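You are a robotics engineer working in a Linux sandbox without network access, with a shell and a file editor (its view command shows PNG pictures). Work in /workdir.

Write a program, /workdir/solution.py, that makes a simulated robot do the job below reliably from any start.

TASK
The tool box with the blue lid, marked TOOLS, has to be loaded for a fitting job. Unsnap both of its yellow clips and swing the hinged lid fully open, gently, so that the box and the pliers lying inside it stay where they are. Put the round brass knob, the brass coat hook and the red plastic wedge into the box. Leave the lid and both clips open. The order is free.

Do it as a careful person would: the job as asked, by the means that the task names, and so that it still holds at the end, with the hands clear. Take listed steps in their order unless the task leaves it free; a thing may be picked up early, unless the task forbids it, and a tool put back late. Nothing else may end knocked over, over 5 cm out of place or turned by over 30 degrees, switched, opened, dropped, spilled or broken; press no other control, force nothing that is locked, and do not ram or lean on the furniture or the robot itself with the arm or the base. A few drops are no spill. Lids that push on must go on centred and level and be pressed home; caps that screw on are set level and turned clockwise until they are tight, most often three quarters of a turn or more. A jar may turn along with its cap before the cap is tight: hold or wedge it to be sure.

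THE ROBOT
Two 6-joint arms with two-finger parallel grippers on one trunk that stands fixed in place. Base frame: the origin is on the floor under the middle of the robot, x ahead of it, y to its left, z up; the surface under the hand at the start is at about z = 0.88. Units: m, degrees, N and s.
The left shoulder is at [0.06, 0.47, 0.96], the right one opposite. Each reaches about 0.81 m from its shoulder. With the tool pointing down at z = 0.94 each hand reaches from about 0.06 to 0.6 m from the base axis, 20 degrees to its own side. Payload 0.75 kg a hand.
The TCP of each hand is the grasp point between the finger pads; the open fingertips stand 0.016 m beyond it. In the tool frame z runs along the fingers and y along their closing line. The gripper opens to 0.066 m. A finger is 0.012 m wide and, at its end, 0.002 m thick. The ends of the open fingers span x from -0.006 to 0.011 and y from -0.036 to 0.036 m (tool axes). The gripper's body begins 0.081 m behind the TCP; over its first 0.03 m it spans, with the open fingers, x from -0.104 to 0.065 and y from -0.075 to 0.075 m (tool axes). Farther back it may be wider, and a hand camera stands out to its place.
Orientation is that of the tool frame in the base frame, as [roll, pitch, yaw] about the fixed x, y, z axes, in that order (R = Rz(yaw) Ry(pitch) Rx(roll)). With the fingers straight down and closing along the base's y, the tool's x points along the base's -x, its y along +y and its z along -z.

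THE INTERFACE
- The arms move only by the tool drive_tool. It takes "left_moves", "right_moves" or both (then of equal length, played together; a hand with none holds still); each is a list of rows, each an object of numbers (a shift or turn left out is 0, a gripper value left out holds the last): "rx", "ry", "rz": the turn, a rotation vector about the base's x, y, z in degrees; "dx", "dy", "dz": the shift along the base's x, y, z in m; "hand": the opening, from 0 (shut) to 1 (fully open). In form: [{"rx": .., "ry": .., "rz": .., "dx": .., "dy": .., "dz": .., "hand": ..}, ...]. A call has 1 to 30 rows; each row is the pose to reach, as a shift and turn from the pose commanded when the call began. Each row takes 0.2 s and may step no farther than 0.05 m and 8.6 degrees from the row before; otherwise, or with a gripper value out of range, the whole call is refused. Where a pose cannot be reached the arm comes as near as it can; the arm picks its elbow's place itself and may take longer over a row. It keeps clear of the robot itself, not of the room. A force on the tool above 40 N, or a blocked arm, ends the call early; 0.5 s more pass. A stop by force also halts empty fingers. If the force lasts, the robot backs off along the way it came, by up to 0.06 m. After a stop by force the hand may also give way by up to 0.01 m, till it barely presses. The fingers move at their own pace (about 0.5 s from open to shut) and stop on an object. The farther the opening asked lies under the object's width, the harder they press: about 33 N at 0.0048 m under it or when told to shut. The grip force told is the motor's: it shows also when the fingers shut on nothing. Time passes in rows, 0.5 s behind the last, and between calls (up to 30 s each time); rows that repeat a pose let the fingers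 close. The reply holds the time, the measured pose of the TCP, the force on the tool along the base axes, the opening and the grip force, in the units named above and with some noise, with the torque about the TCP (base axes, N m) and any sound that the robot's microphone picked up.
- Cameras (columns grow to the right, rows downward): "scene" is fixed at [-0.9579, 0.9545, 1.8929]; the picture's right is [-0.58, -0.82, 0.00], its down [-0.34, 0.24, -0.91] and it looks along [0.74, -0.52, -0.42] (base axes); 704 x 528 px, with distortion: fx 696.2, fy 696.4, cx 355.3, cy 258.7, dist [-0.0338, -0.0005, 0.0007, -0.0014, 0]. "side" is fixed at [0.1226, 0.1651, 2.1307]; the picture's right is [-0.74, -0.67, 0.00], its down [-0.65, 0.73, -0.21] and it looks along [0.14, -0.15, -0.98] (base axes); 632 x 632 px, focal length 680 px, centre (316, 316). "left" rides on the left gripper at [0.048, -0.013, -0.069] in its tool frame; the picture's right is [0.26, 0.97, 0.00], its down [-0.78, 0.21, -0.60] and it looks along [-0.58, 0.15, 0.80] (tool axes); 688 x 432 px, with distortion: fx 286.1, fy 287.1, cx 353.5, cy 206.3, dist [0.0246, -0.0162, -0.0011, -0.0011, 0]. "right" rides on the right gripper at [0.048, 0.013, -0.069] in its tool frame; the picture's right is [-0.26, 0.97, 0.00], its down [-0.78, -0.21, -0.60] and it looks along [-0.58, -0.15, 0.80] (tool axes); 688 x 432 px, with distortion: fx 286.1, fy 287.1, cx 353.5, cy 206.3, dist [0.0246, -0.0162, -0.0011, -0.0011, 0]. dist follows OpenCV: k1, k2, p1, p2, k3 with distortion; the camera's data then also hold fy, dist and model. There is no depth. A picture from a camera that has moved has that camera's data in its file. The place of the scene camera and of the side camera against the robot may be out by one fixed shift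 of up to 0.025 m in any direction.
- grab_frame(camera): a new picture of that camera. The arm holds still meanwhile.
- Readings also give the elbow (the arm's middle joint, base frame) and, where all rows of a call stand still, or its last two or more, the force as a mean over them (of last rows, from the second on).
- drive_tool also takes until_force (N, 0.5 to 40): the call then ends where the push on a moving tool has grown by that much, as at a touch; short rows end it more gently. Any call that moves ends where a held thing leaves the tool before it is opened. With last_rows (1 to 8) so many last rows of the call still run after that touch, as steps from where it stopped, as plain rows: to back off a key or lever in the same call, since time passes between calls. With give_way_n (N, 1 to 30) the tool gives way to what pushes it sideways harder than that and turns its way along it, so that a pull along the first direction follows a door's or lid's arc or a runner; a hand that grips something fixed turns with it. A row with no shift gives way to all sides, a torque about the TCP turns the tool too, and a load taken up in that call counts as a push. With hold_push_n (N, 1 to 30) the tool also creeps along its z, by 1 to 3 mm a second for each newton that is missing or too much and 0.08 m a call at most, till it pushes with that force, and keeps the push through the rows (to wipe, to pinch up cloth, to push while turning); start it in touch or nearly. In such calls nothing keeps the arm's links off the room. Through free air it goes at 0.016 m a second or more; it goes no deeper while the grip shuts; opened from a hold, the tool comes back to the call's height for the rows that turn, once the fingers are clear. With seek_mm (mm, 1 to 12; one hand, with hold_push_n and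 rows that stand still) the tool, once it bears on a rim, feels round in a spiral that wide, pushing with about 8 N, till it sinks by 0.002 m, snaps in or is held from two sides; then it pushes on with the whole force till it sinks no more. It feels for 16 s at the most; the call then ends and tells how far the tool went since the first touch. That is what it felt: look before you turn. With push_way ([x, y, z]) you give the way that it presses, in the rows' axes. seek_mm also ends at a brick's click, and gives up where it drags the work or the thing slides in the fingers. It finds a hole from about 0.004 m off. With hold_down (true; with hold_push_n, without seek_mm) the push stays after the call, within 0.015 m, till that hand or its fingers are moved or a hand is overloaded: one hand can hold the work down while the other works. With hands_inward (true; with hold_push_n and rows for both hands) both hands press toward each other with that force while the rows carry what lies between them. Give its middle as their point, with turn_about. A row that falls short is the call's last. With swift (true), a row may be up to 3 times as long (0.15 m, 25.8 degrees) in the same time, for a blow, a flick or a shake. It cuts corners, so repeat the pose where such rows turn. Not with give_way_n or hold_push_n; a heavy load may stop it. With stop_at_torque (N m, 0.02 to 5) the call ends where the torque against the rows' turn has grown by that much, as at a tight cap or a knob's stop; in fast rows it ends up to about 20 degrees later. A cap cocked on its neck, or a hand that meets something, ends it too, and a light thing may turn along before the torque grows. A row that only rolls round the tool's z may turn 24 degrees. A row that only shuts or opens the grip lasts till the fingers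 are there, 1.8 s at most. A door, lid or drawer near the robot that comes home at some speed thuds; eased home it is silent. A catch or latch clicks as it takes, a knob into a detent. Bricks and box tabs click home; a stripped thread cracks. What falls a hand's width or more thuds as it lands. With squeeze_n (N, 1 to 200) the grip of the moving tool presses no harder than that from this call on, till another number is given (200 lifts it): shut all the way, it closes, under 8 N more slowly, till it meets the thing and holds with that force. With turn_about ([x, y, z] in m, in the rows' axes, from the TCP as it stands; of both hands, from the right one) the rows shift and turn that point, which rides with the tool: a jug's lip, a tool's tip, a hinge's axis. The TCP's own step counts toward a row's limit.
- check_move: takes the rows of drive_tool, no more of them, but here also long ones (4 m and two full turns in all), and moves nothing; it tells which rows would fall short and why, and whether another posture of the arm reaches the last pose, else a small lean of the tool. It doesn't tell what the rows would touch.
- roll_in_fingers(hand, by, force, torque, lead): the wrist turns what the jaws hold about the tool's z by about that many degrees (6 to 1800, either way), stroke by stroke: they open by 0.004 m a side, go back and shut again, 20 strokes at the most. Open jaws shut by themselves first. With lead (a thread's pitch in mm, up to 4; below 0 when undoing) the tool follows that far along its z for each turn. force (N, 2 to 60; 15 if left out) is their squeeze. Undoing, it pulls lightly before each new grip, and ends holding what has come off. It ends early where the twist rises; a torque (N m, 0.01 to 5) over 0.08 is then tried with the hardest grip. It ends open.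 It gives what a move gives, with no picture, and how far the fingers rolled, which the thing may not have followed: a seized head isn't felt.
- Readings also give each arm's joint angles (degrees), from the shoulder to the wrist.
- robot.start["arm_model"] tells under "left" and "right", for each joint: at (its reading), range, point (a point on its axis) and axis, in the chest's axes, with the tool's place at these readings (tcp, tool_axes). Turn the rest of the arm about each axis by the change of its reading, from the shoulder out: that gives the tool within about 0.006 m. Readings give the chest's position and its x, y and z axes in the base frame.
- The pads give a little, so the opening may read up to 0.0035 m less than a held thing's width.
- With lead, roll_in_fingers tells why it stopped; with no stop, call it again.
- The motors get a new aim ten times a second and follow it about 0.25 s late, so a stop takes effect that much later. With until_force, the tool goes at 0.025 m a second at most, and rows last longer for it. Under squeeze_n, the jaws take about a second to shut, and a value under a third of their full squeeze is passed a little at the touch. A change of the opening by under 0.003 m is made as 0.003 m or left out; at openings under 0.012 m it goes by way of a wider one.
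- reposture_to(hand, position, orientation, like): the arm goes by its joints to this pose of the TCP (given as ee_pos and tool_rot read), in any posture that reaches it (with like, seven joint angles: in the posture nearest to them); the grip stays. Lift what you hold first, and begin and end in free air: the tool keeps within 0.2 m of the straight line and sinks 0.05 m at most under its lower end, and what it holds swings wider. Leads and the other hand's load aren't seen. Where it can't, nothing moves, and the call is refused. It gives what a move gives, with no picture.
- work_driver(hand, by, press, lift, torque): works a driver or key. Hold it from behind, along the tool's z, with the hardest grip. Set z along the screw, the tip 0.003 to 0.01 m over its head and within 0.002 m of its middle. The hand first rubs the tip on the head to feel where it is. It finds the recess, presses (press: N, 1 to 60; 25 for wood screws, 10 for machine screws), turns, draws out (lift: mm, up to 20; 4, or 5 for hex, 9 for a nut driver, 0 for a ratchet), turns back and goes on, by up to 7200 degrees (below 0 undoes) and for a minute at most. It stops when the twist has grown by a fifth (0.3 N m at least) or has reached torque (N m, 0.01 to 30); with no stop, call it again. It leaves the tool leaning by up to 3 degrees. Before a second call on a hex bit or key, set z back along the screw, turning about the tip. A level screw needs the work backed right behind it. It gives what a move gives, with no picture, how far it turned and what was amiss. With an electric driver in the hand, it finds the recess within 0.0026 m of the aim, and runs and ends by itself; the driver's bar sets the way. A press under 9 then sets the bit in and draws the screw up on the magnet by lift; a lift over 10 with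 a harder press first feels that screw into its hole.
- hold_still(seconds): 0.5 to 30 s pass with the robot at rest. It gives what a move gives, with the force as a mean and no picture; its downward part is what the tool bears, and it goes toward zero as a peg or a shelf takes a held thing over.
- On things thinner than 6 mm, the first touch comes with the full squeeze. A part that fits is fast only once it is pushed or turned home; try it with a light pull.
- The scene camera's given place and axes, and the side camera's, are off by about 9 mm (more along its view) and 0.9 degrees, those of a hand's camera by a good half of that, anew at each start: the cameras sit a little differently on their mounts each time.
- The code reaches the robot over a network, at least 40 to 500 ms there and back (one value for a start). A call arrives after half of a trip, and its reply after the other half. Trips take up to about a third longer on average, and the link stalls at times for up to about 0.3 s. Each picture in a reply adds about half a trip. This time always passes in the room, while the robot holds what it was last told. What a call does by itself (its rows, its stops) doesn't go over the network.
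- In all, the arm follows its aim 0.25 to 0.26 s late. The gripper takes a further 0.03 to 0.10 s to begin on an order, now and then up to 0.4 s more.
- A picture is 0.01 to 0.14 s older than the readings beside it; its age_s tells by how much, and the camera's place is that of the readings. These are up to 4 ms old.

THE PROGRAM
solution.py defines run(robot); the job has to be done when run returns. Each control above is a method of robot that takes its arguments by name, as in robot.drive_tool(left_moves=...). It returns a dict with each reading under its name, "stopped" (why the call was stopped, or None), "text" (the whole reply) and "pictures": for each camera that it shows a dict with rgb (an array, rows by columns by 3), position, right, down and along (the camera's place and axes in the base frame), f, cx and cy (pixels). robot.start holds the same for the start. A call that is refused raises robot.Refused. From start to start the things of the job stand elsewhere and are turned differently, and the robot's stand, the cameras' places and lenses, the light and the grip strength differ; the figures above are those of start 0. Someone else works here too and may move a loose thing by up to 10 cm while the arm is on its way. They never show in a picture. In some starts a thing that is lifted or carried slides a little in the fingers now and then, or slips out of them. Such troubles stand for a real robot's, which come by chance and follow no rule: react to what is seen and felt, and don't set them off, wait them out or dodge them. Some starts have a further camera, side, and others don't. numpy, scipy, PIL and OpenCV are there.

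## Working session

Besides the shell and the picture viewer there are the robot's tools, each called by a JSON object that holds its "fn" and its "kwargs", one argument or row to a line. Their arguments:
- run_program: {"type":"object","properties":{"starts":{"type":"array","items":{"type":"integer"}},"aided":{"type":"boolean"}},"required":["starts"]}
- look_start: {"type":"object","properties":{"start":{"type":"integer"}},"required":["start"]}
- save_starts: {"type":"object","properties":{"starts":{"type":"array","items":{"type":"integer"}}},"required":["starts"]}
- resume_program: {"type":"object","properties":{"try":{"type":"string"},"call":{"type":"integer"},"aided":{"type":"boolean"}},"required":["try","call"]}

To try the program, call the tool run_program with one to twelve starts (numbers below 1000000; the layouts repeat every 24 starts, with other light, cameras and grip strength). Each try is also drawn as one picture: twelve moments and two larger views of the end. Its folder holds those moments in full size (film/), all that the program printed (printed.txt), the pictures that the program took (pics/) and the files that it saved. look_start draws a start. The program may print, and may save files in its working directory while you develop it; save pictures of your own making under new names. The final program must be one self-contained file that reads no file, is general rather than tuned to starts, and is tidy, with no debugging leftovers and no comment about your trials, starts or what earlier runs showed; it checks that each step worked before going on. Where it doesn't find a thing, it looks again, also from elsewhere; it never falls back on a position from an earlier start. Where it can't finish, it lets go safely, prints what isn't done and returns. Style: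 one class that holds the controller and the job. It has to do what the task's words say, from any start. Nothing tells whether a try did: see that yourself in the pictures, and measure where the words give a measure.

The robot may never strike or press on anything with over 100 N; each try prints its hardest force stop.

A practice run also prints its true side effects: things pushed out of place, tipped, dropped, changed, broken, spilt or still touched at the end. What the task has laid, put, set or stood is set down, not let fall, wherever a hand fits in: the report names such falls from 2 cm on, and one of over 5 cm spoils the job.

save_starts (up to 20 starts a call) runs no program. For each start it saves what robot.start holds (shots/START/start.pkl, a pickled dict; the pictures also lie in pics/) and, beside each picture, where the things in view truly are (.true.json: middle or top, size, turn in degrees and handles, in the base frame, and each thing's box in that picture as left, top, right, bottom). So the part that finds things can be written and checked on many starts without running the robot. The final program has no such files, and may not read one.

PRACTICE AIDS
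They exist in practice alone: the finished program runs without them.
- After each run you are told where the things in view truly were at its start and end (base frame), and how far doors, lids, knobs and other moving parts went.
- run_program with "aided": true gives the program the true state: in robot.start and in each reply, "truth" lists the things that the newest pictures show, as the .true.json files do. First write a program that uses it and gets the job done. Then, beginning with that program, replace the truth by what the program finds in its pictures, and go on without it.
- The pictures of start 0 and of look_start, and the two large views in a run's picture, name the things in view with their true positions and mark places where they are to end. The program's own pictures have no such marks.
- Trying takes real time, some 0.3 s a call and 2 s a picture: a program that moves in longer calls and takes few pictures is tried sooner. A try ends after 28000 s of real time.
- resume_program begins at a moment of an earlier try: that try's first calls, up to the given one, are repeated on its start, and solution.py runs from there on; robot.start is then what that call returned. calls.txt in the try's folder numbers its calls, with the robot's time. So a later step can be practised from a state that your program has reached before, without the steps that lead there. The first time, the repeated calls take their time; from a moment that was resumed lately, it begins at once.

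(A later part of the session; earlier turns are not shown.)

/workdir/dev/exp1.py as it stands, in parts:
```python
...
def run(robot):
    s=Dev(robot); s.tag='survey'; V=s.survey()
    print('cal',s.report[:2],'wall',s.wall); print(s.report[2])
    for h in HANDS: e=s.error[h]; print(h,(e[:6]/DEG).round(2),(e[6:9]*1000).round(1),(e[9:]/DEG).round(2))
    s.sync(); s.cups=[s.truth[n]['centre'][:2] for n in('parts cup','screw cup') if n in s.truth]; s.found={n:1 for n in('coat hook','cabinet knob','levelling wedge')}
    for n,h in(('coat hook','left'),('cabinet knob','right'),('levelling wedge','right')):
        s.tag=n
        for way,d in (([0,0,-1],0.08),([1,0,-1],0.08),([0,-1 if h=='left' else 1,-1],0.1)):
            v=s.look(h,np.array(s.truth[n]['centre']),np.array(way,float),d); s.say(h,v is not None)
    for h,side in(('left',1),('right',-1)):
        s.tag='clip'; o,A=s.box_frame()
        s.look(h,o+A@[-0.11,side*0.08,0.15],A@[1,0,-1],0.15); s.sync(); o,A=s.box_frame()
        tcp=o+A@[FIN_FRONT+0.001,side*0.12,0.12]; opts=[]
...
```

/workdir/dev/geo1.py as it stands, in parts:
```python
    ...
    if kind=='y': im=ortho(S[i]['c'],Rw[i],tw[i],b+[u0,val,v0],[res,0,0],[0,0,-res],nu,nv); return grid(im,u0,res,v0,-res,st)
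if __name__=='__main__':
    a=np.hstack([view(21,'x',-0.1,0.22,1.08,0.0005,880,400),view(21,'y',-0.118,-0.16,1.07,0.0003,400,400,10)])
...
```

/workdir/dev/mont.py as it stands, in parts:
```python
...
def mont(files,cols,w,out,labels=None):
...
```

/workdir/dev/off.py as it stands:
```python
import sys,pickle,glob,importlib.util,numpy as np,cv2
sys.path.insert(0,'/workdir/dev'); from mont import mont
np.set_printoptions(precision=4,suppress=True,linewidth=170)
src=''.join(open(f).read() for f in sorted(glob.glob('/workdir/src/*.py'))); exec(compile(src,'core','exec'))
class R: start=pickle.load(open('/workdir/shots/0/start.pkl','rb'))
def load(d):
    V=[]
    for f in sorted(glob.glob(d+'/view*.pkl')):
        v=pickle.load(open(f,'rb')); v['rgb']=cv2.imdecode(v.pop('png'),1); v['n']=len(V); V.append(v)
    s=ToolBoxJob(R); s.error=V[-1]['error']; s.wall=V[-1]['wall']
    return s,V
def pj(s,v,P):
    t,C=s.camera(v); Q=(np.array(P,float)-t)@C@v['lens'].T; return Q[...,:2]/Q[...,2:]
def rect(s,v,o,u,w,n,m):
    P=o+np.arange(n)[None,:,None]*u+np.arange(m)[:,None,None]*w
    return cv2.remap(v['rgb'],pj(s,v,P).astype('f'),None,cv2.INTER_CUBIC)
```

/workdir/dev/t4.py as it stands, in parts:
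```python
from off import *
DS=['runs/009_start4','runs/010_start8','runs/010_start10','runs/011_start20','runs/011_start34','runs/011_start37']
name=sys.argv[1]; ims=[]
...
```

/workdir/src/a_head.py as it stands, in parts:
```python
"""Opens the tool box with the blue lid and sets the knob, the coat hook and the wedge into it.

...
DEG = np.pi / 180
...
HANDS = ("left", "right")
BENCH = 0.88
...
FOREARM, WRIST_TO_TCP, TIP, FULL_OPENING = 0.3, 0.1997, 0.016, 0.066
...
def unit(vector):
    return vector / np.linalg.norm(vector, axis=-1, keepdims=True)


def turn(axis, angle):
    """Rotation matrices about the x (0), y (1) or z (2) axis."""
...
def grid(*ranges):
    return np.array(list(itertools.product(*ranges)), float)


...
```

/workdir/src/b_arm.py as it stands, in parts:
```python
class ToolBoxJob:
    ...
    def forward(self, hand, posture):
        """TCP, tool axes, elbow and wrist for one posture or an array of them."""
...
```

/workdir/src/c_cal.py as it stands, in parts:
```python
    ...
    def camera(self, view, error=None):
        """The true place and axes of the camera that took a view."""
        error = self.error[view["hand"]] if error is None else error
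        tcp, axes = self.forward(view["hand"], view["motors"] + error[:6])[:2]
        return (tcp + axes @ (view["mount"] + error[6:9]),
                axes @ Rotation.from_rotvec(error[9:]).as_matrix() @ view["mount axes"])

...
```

View /workdir/dev/m2.png

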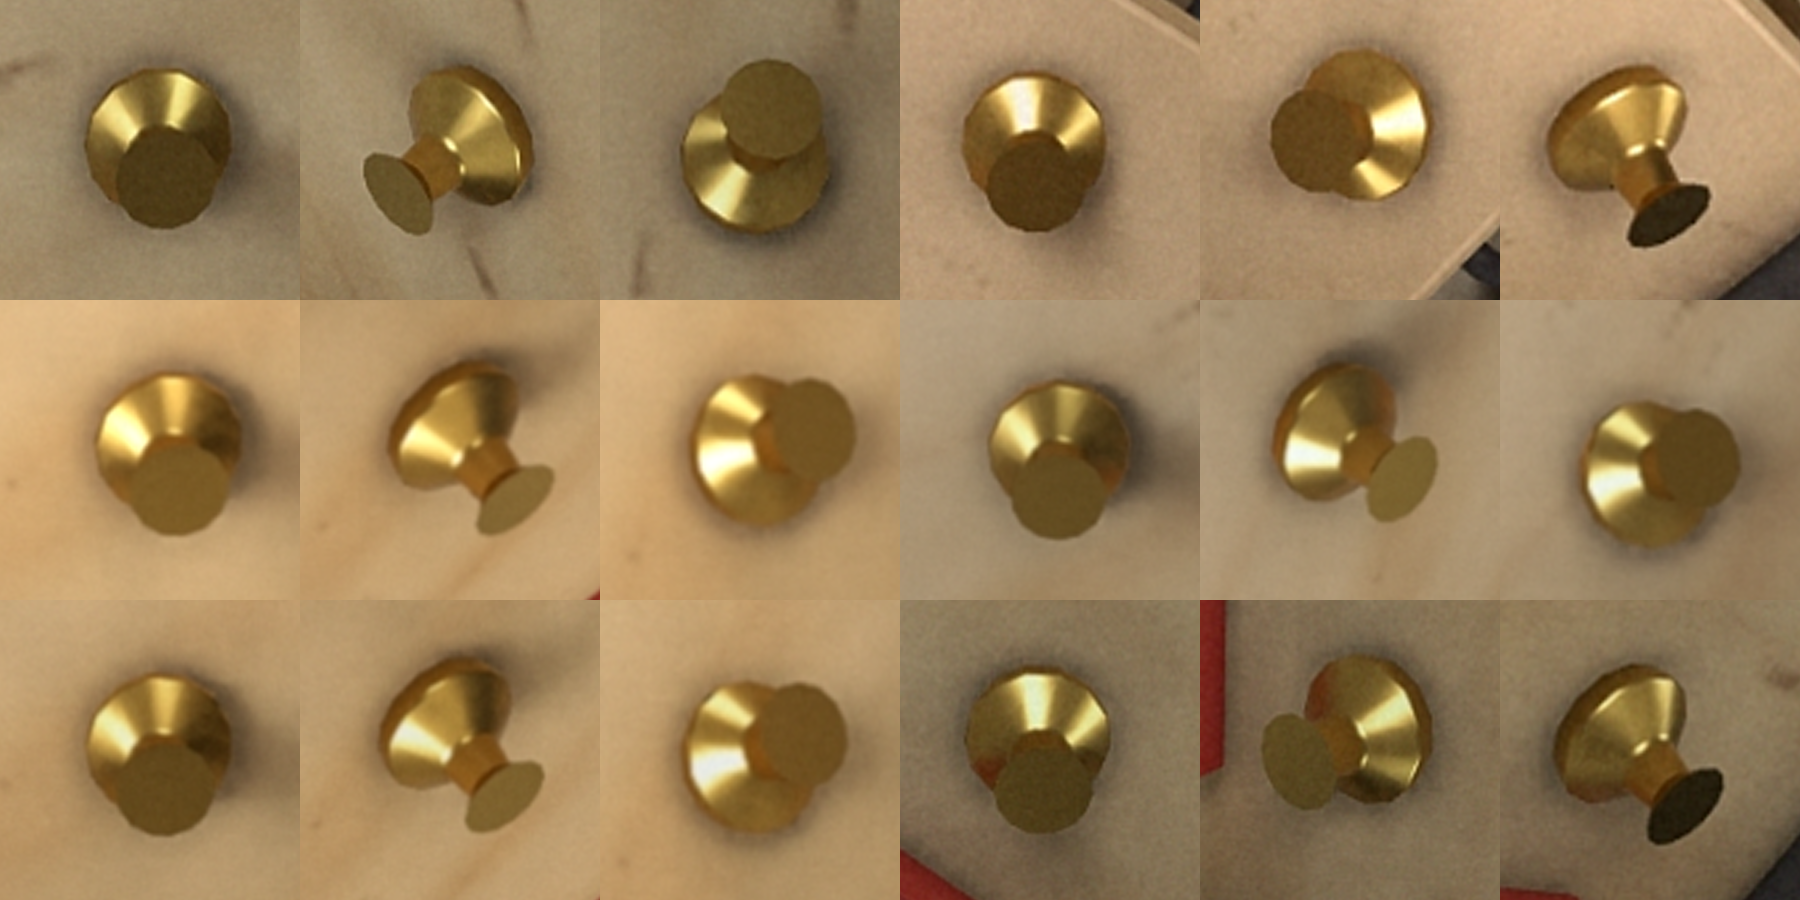

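View /workdir/dev/m1.png

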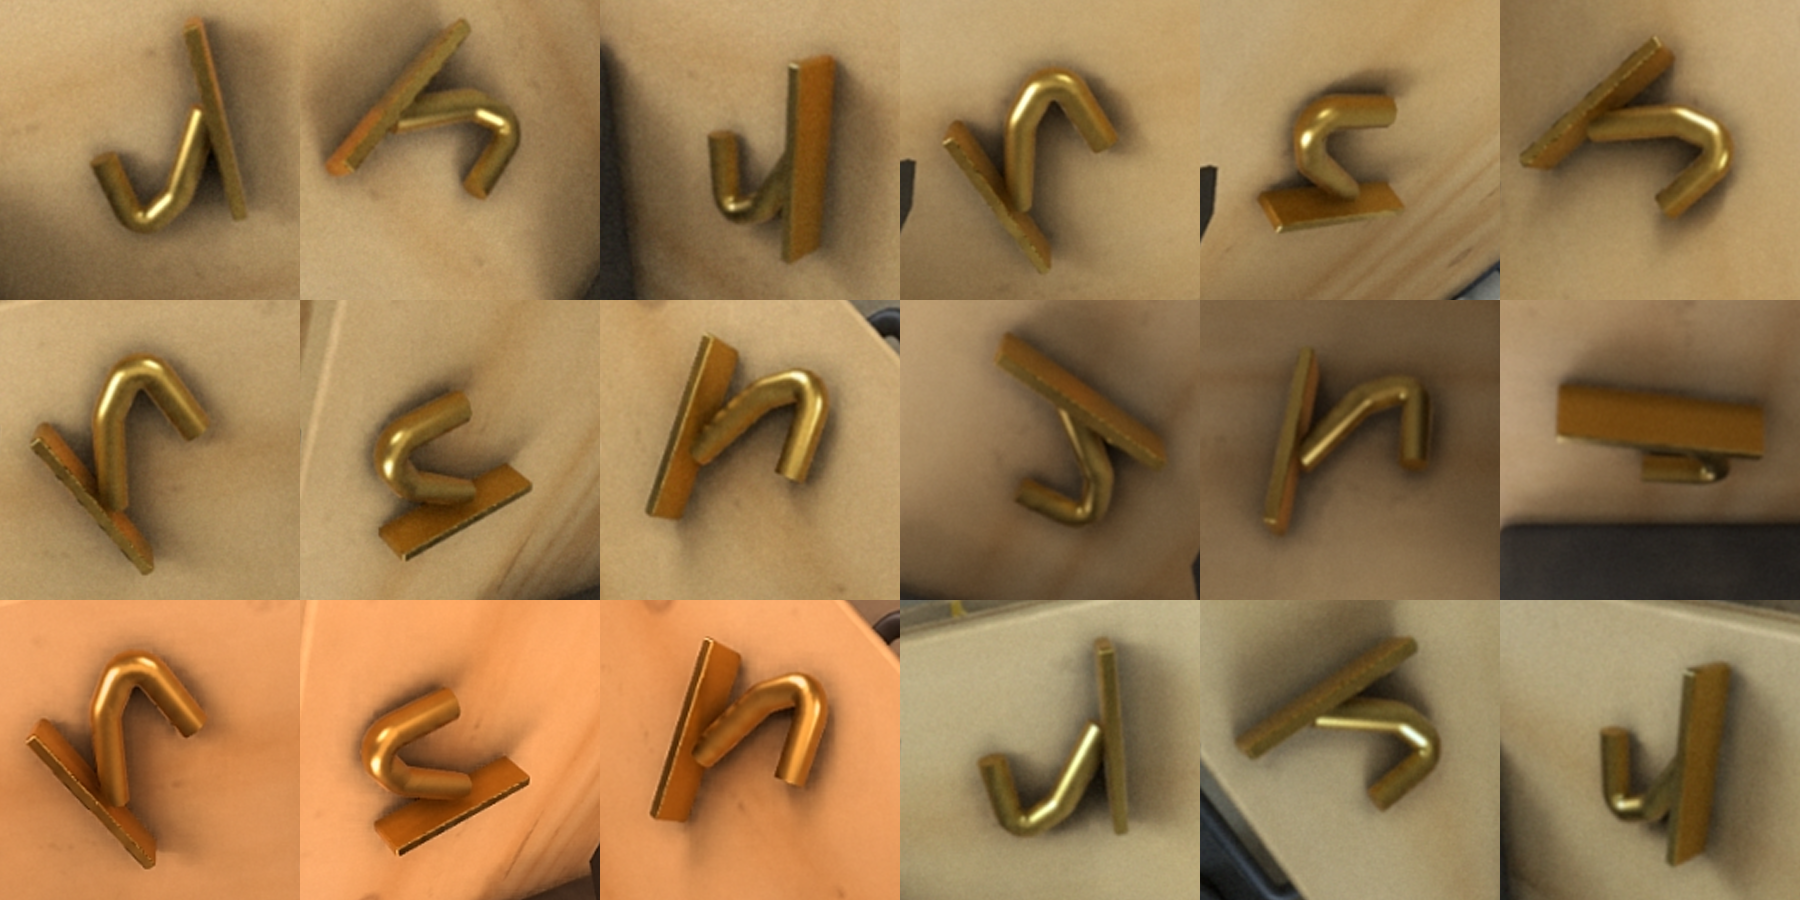

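```bash
cd /workdir && cat > dev/col.py <<'E'
from off import *
DS=['runs/009_start4','runs/010_start8','runs/010_start10','runs/011_start20','runs/011_start34','runs/011_start37']
def ring(r,z,n=12): a=np.arange(n)*2*np.pi/n; return np.c_[r*np.cos(a),r*np.sin(a),np.full(n,z)]
def lathe(*pr): return [np.vstack([ring(*a),ring(*b)]) for a,b in zip(pr,pr[1:])]
def cub(lo,hi,n=2): return grid(*[np.linspace(a,b,n) for a,b in zip(lo,hi)])
BALL=unit(np.delete(grid(*[(-1,0,1)]*3),13,0))
def rod(r,*P): return [np.vstack([a+r*BALL,b+r*BALL]) for a,b in zip(P,P[1:])]
SH={'cabinet knob':lathe((0.012,0),(0.015,0.005),(0.005,0.013),(0.005,0.02),(0.009,0.024)),
 'coat hook':[cub((-.03,-.026,0),(.03,-.022,.018))]+rod(0.0043,(0.008,-0.022,.009),(-0.016,-0.002,.0065),(-0.023,0.012,.005),(-0.018,0.0145,.0045),(0,0.015,.0045)),
 'levelling wedge':[np.array([[x,y,z] for y in(-.021,.021) for x,z in((-.045,0),(-.045,.015),(.045,.002),(.045,0))])]}
def sil(s,v,parts):
    m=np.zeros(v['rgb'].shape[:2],np.uint8); t,C=s.camera(v)
    for P in parts:
        Q=(P-t)@C; Q=Q[Q[:,2]>0.2*np.hypot(Q[:,0],Q[:,1])]@v['lens'].T
        if len(Q)>2: cv2.fillConvexPoly(m,cv2.convexHull((Q[:,:2]/Q[:,2:]*16).astype(np.int32)),1,8,4)
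    return m
def put(parts,x,y,yaw): return [P@turn(2,yaw).T+[x,y,BENCH] for P in parts]
def fingers(s,v,mg=0.004):
    p,R=s.forward(v['hand'],v['motors']+s.error[v['hand']][:6])[:2]; w=v['opening']/2; out=[]
    for sd in(1,-1):
        out.append(np.array([[x,sd*y,z] for z in np.linspace(TIP+0.003,-0.075,14) for x in(-0.009-0.0*(TIP-z),0.013+0.1*(TIP-z)) for y in(w-0.003,w+0.006+0.5*(TIP-z))])@R.T+p)
    return sil(s,v,out)
if __name__=='__main__':
    ims=[]
    for d in DS:
        s,V=load(d)
        for k in(20,23,29):
            v=V[k]; im=(255*(v['rgb']/255)**0.6).astype(np.uint8)[...,::-1].copy()
            cv2.drawContours(im,cv2.findContours(fingers(s,v),1,1)[0],-1,(0,255,0),1)
            for n in SH:
                t=v['truth'][n]; cv2.drawContours(im,cv2.findContours(sil(s,v,put(SH[n],*t['centre'][:2],t['yaw']*DEG)),1,1)[0],-1,(255,0,0),1)
            ims.append(im)
        print(d,[ (V[k]['mount'].round(3),V[k]['lens'][0,0].round()) for k in(0,1)])
    mont(ims,3,560,'dev/m1.png',['']*18)
E
OMP_NUM_THREADS=1 timeout 100 python3 dev/col.py
```

```text
runs/009_start4 [(array([ 0.048, -0.012, -0.07 ]), np.float64(286.0)), (array([ 0.047,  0.011, -0.069]), np.float64(286.0))]
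runs/010_start8 [(array([ 0.047, -0.012, -0.07 ]), np.float64(286.0)), (array([ 0.048,  0.011, -0.07 ]), np.float64(286.0))]
runs/010_start10 [(array([ 0.048, -0.014, -0.07 ]), np.float64(286.0)), (array([ 0.047,  0.014, -0.07 ]), np.float64(286.0))]
runs/011_start20 [(array([ 0.048, -0.012, -0.07 ]), np.float64(286.0)), (array([ 0.047,  0.013, -0.069]), np.float64(286.0))]
runs/011_start34 [(array([ 0.049, -0.012, -0.07 ]), np.float64(286.0)), (array([ 0.047,  0.012, -0.069]), np.float64(286.0))]
runs/011_start37 [(array([ 0.047, -0.012, -0.07 ]), np.float64(286.0)), (array([ 0.049,  0.011, -0.069]), np.float64(286.0))]
```

View /workdir/dev/m1.png

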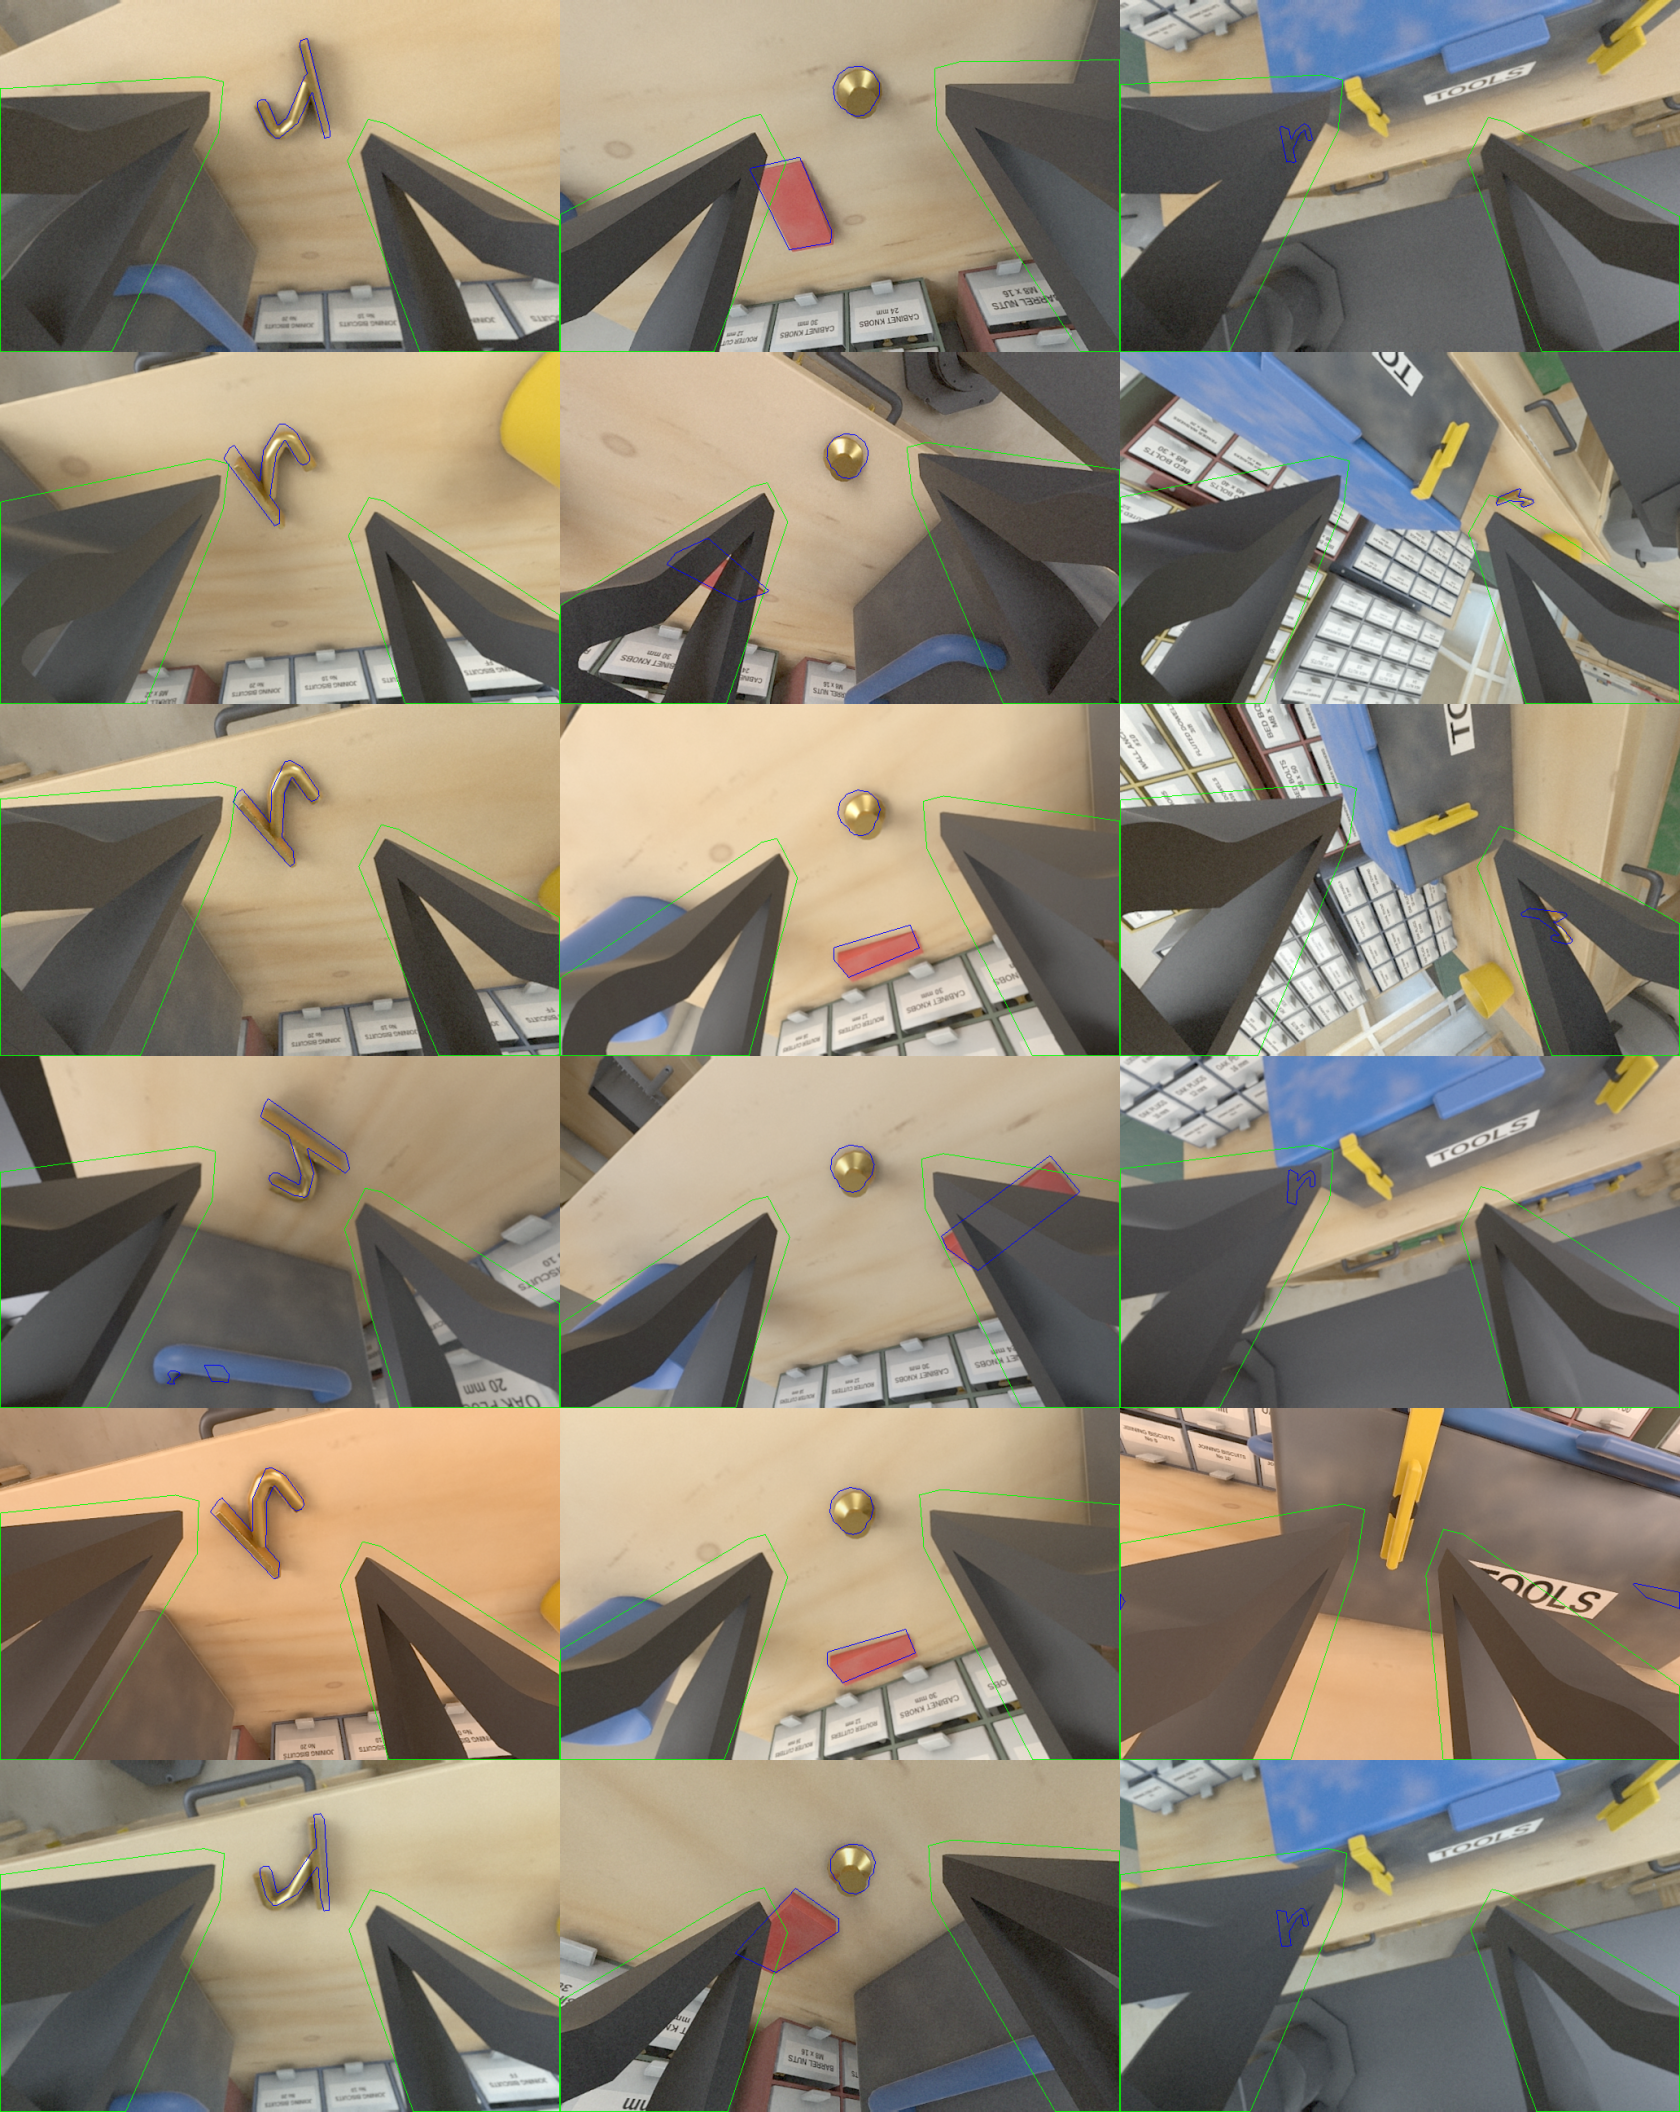

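```bash
cd /workdir && cat > dev/col2.py <<'E'
from col import *
def chroma(v):
    L=np.log(cv2.GaussianBlur(v['rgb'].astype('f'),(0,0),0.8)+8); return np.dstack([L[...,0]-L[...,1],L[...,2]-L[...,1],L[...,1]])
def boxparts(v):
    t=v['truth']['tool box']; p=(*t['centre'][:2],(t['yaw']+90)*DEG)
    return dict(lid=put([cub((-.104,-.195,.16),(.104,.195,.176),6)],*p),body=put([cub((-.1,-.1925,0),(.1,.1925,.16),6)],*p),
      clip=put([cub((lo,sd*.12-w,a),(hi,sd*.12+w,b)) for sd in(1,-1) for lo,hi,w,a,b in((-.119,-.113,.0075,.085,.177),(-.139,-.119,.003,.09,.145))],*p),
      misc=put([cub((-.145,-.25,.07),(.1,.25,.18),6)],*p))
er=lambda m,k:cv2.erode(m,np.ones((k,k)))>0
di=lambda m,k:cv2.dilate(m,np.ones((k,k)))>0
panels=[]
for d in DS:
    s,V=load(d)
    for h in HANDS:
        D={k:[] for k in('wood','near','brass','red','blue','yellow','body','wall')}
        for v in V:
            if v['hand']!=h or v['tag'] in('clip','lid','inside'): continue
            c=chroma(v); B={k:sil(s,v,p) for k,p in boxparts(v).items()}; free=fingers(s,v)==0
            M={n:sil(s,v,put(SH[n],*v['truth'][n]['centre'][:2],v['truth'][n]['yaw']*DEG)) for n in SH if n in v['truth']}
            cups=sil(s,v,[ring(.055,0)+[*V[-1]['truth'][n]['centre'][:2],z] for n in('screw cup','parts cup') for z in np.linspace(.88,.965,5)])
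            ob=sum(M.values())+np.zeros_like(cups); vis=free&(B['misc']==0)&(B['body']==0)&(cups==0)
            bench=sil(s,v,[cub((.3,-.65,.88),(s.wall,.45,.88),9)])>0
            D['wood'].append(c[vis&bench&~di(ob,31)]); D['near'].append(c[vis&bench&di(ob,31)&~di(ob,9)])
            for n,m in M.items(): D['red' if 'wedge' in n else 'brass'].append(c[vis&er(m,7)])
            D['blue'].append(c[free&er(B['lid'],9)&~di(B['clip'],15)]); D['yellow'].append(c[free&er(B['clip'],5)]); D['body'].append(c[free&er(B['body'],9)&~di(B['clip'],15)&~di(B['lid'],25)])
            D['wall'].append(c[vis&(sil(s,v,[cub((s.wall+.02,-.6,.92),(s.wall+.02,.4,1.3),9)])>0)])
        D={k:np.vstack(x) for k,x in D.items()}; w=np.median(D['wood'],0)
        print(d[5:],h[0],'wood',w.round(2),' '.join(f"{k} {(np.median(x,0)-w).round(2)[:2]}" for k,x in D.items() if k not in('wood','near') and len(x)))
        im=np.zeros((330,300,3),np.float32)
        for k,col in dict(wall=(90,90,90),body=(120,0,120),wood=(0,200,0),near=(200,200,0),red=(0,0,255),blue=(255,60,0),yellow=(0,255,255),brass=(0,130,255)).items():
            if len(D[k])<10: continue
            x=D[k]-w; H=np.histogram2d(x[:,1],x[:,0],(330,300),((-1.6,1.7),(-1.5,1.5)))[0].astype('f'); H=cv2.GaussianBlur(H,(0,0),1); H=np.clip(np.log(H/H.max()*300+1e-9)/np.log(300),0,1)[...,None]**0.7
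            im=im*(1-H)+H*np.array(col)
        im[10::50]+=50; im[:,::50]+=50; panels.append(np.clip(im,0,255).astype(np.uint8))
mont(panels,4,450,'dev/m1.png',[d[9:]+h[0] for d in DS for h in HANDS])
E
OMP_NUM_THREADS=1 timeout 300 python3 dev/col2.py
```

```text
009_start4 l wood [ 0.2  -0.37  4.85] brass [ 0.08 -0.4 ] blue [-0.6   0.87] yellow [ 0.04 -0.95] body [-0.16  0.29] wall [-0.21  0.34]
009_start4 r wood [ 0.14 -0.27  4.95] brass [ 0.09 -0.44] red [0.79 0.19] blue [-0.57  0.8 ] yellow [ 0.06 -0.95] body [-0.12  0.24] wall [-0.16  0.25]
010_start8 l wood [ 0.19 -0.38  4.84] brass [ 0.09 -0.43] blue [-0.56  0.85] yellow [-0.01 -0.57] body [-0.17  0.3 ] wall [-0.22  0.35]
010_start8 r wood [ 0.2  -0.29  4.96] brass [ 0.08 -0.45] red [0.8  0.17] blue [-0.56  0.8 ] yellow [ 0.04 -0.82] body [-0.12  0.26] wall [-0.17  0.25]
010_start10 l wood [ 0.19 -0.39  5.01] brass [ 0.15 -0.51] blue [-0.53  0.83] yellow [ 0.09 -1.05] body [-0.14  0.29] wall [-0.19  0.34]
010_start10 r wood [ 0.19 -0.33  5.13] brass [ 0.08 -0.41] red [0.77 0.16] blue [-0.53  0.78] yellow [ 0.08 -1.13] body [-0.1   0.21] wall [-0.16  0.26]
011_start20 l wood [ 0.21 -0.34  4.79] brass [ 0.13 -0.44] blue [-0.55  0.83] yellow [ 0.01 -0.55] body [-0.13  0.25] wall [-0.21  0.34]
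011_start20 r wood [ 0.14 -0.25  4.96] brass [ 0.09 -0.46] red [0.83 0.18] blue [-0.56  0.79] yellow [ 0.06 -0.93] body [-0.11  0.24] wall [-0.17  0.25]
011_start34 l wood [ 0.4  -0.51  5.  ] brass [ 0.13 -0.53] blue [-0.53  0.83] yellow [ 0.07 -1.12] body [-0.11  0.27] wall [-0.2   0.34]
011_start34 r wood [ 0.18 -0.32  5.13] brass [ 0.09 -0.45] red [0.75 0.14] blue [-0.54  0.78] yellow [ 0.07 -1.15] body [-0.1   0.21] wall [-0.16  0.25]
011_start37 l wood [ 0.13 -0.32  4.8 ] brass [ 0.08 -0.33] blue [-0.61  0.87] yellow [ 0.04 -0.92] body [-0.15  0.28] wall [-0.21  0.35]
011_start37 r wood [ 0.14 -0.29  4.89] brass [ 0.08 -0.43] red [0.84 0.17] blue [-0.54  0.79] yellow [ 0.06 -0.93] body [-0.12  0.26] wall [-0.16  0.25]
```

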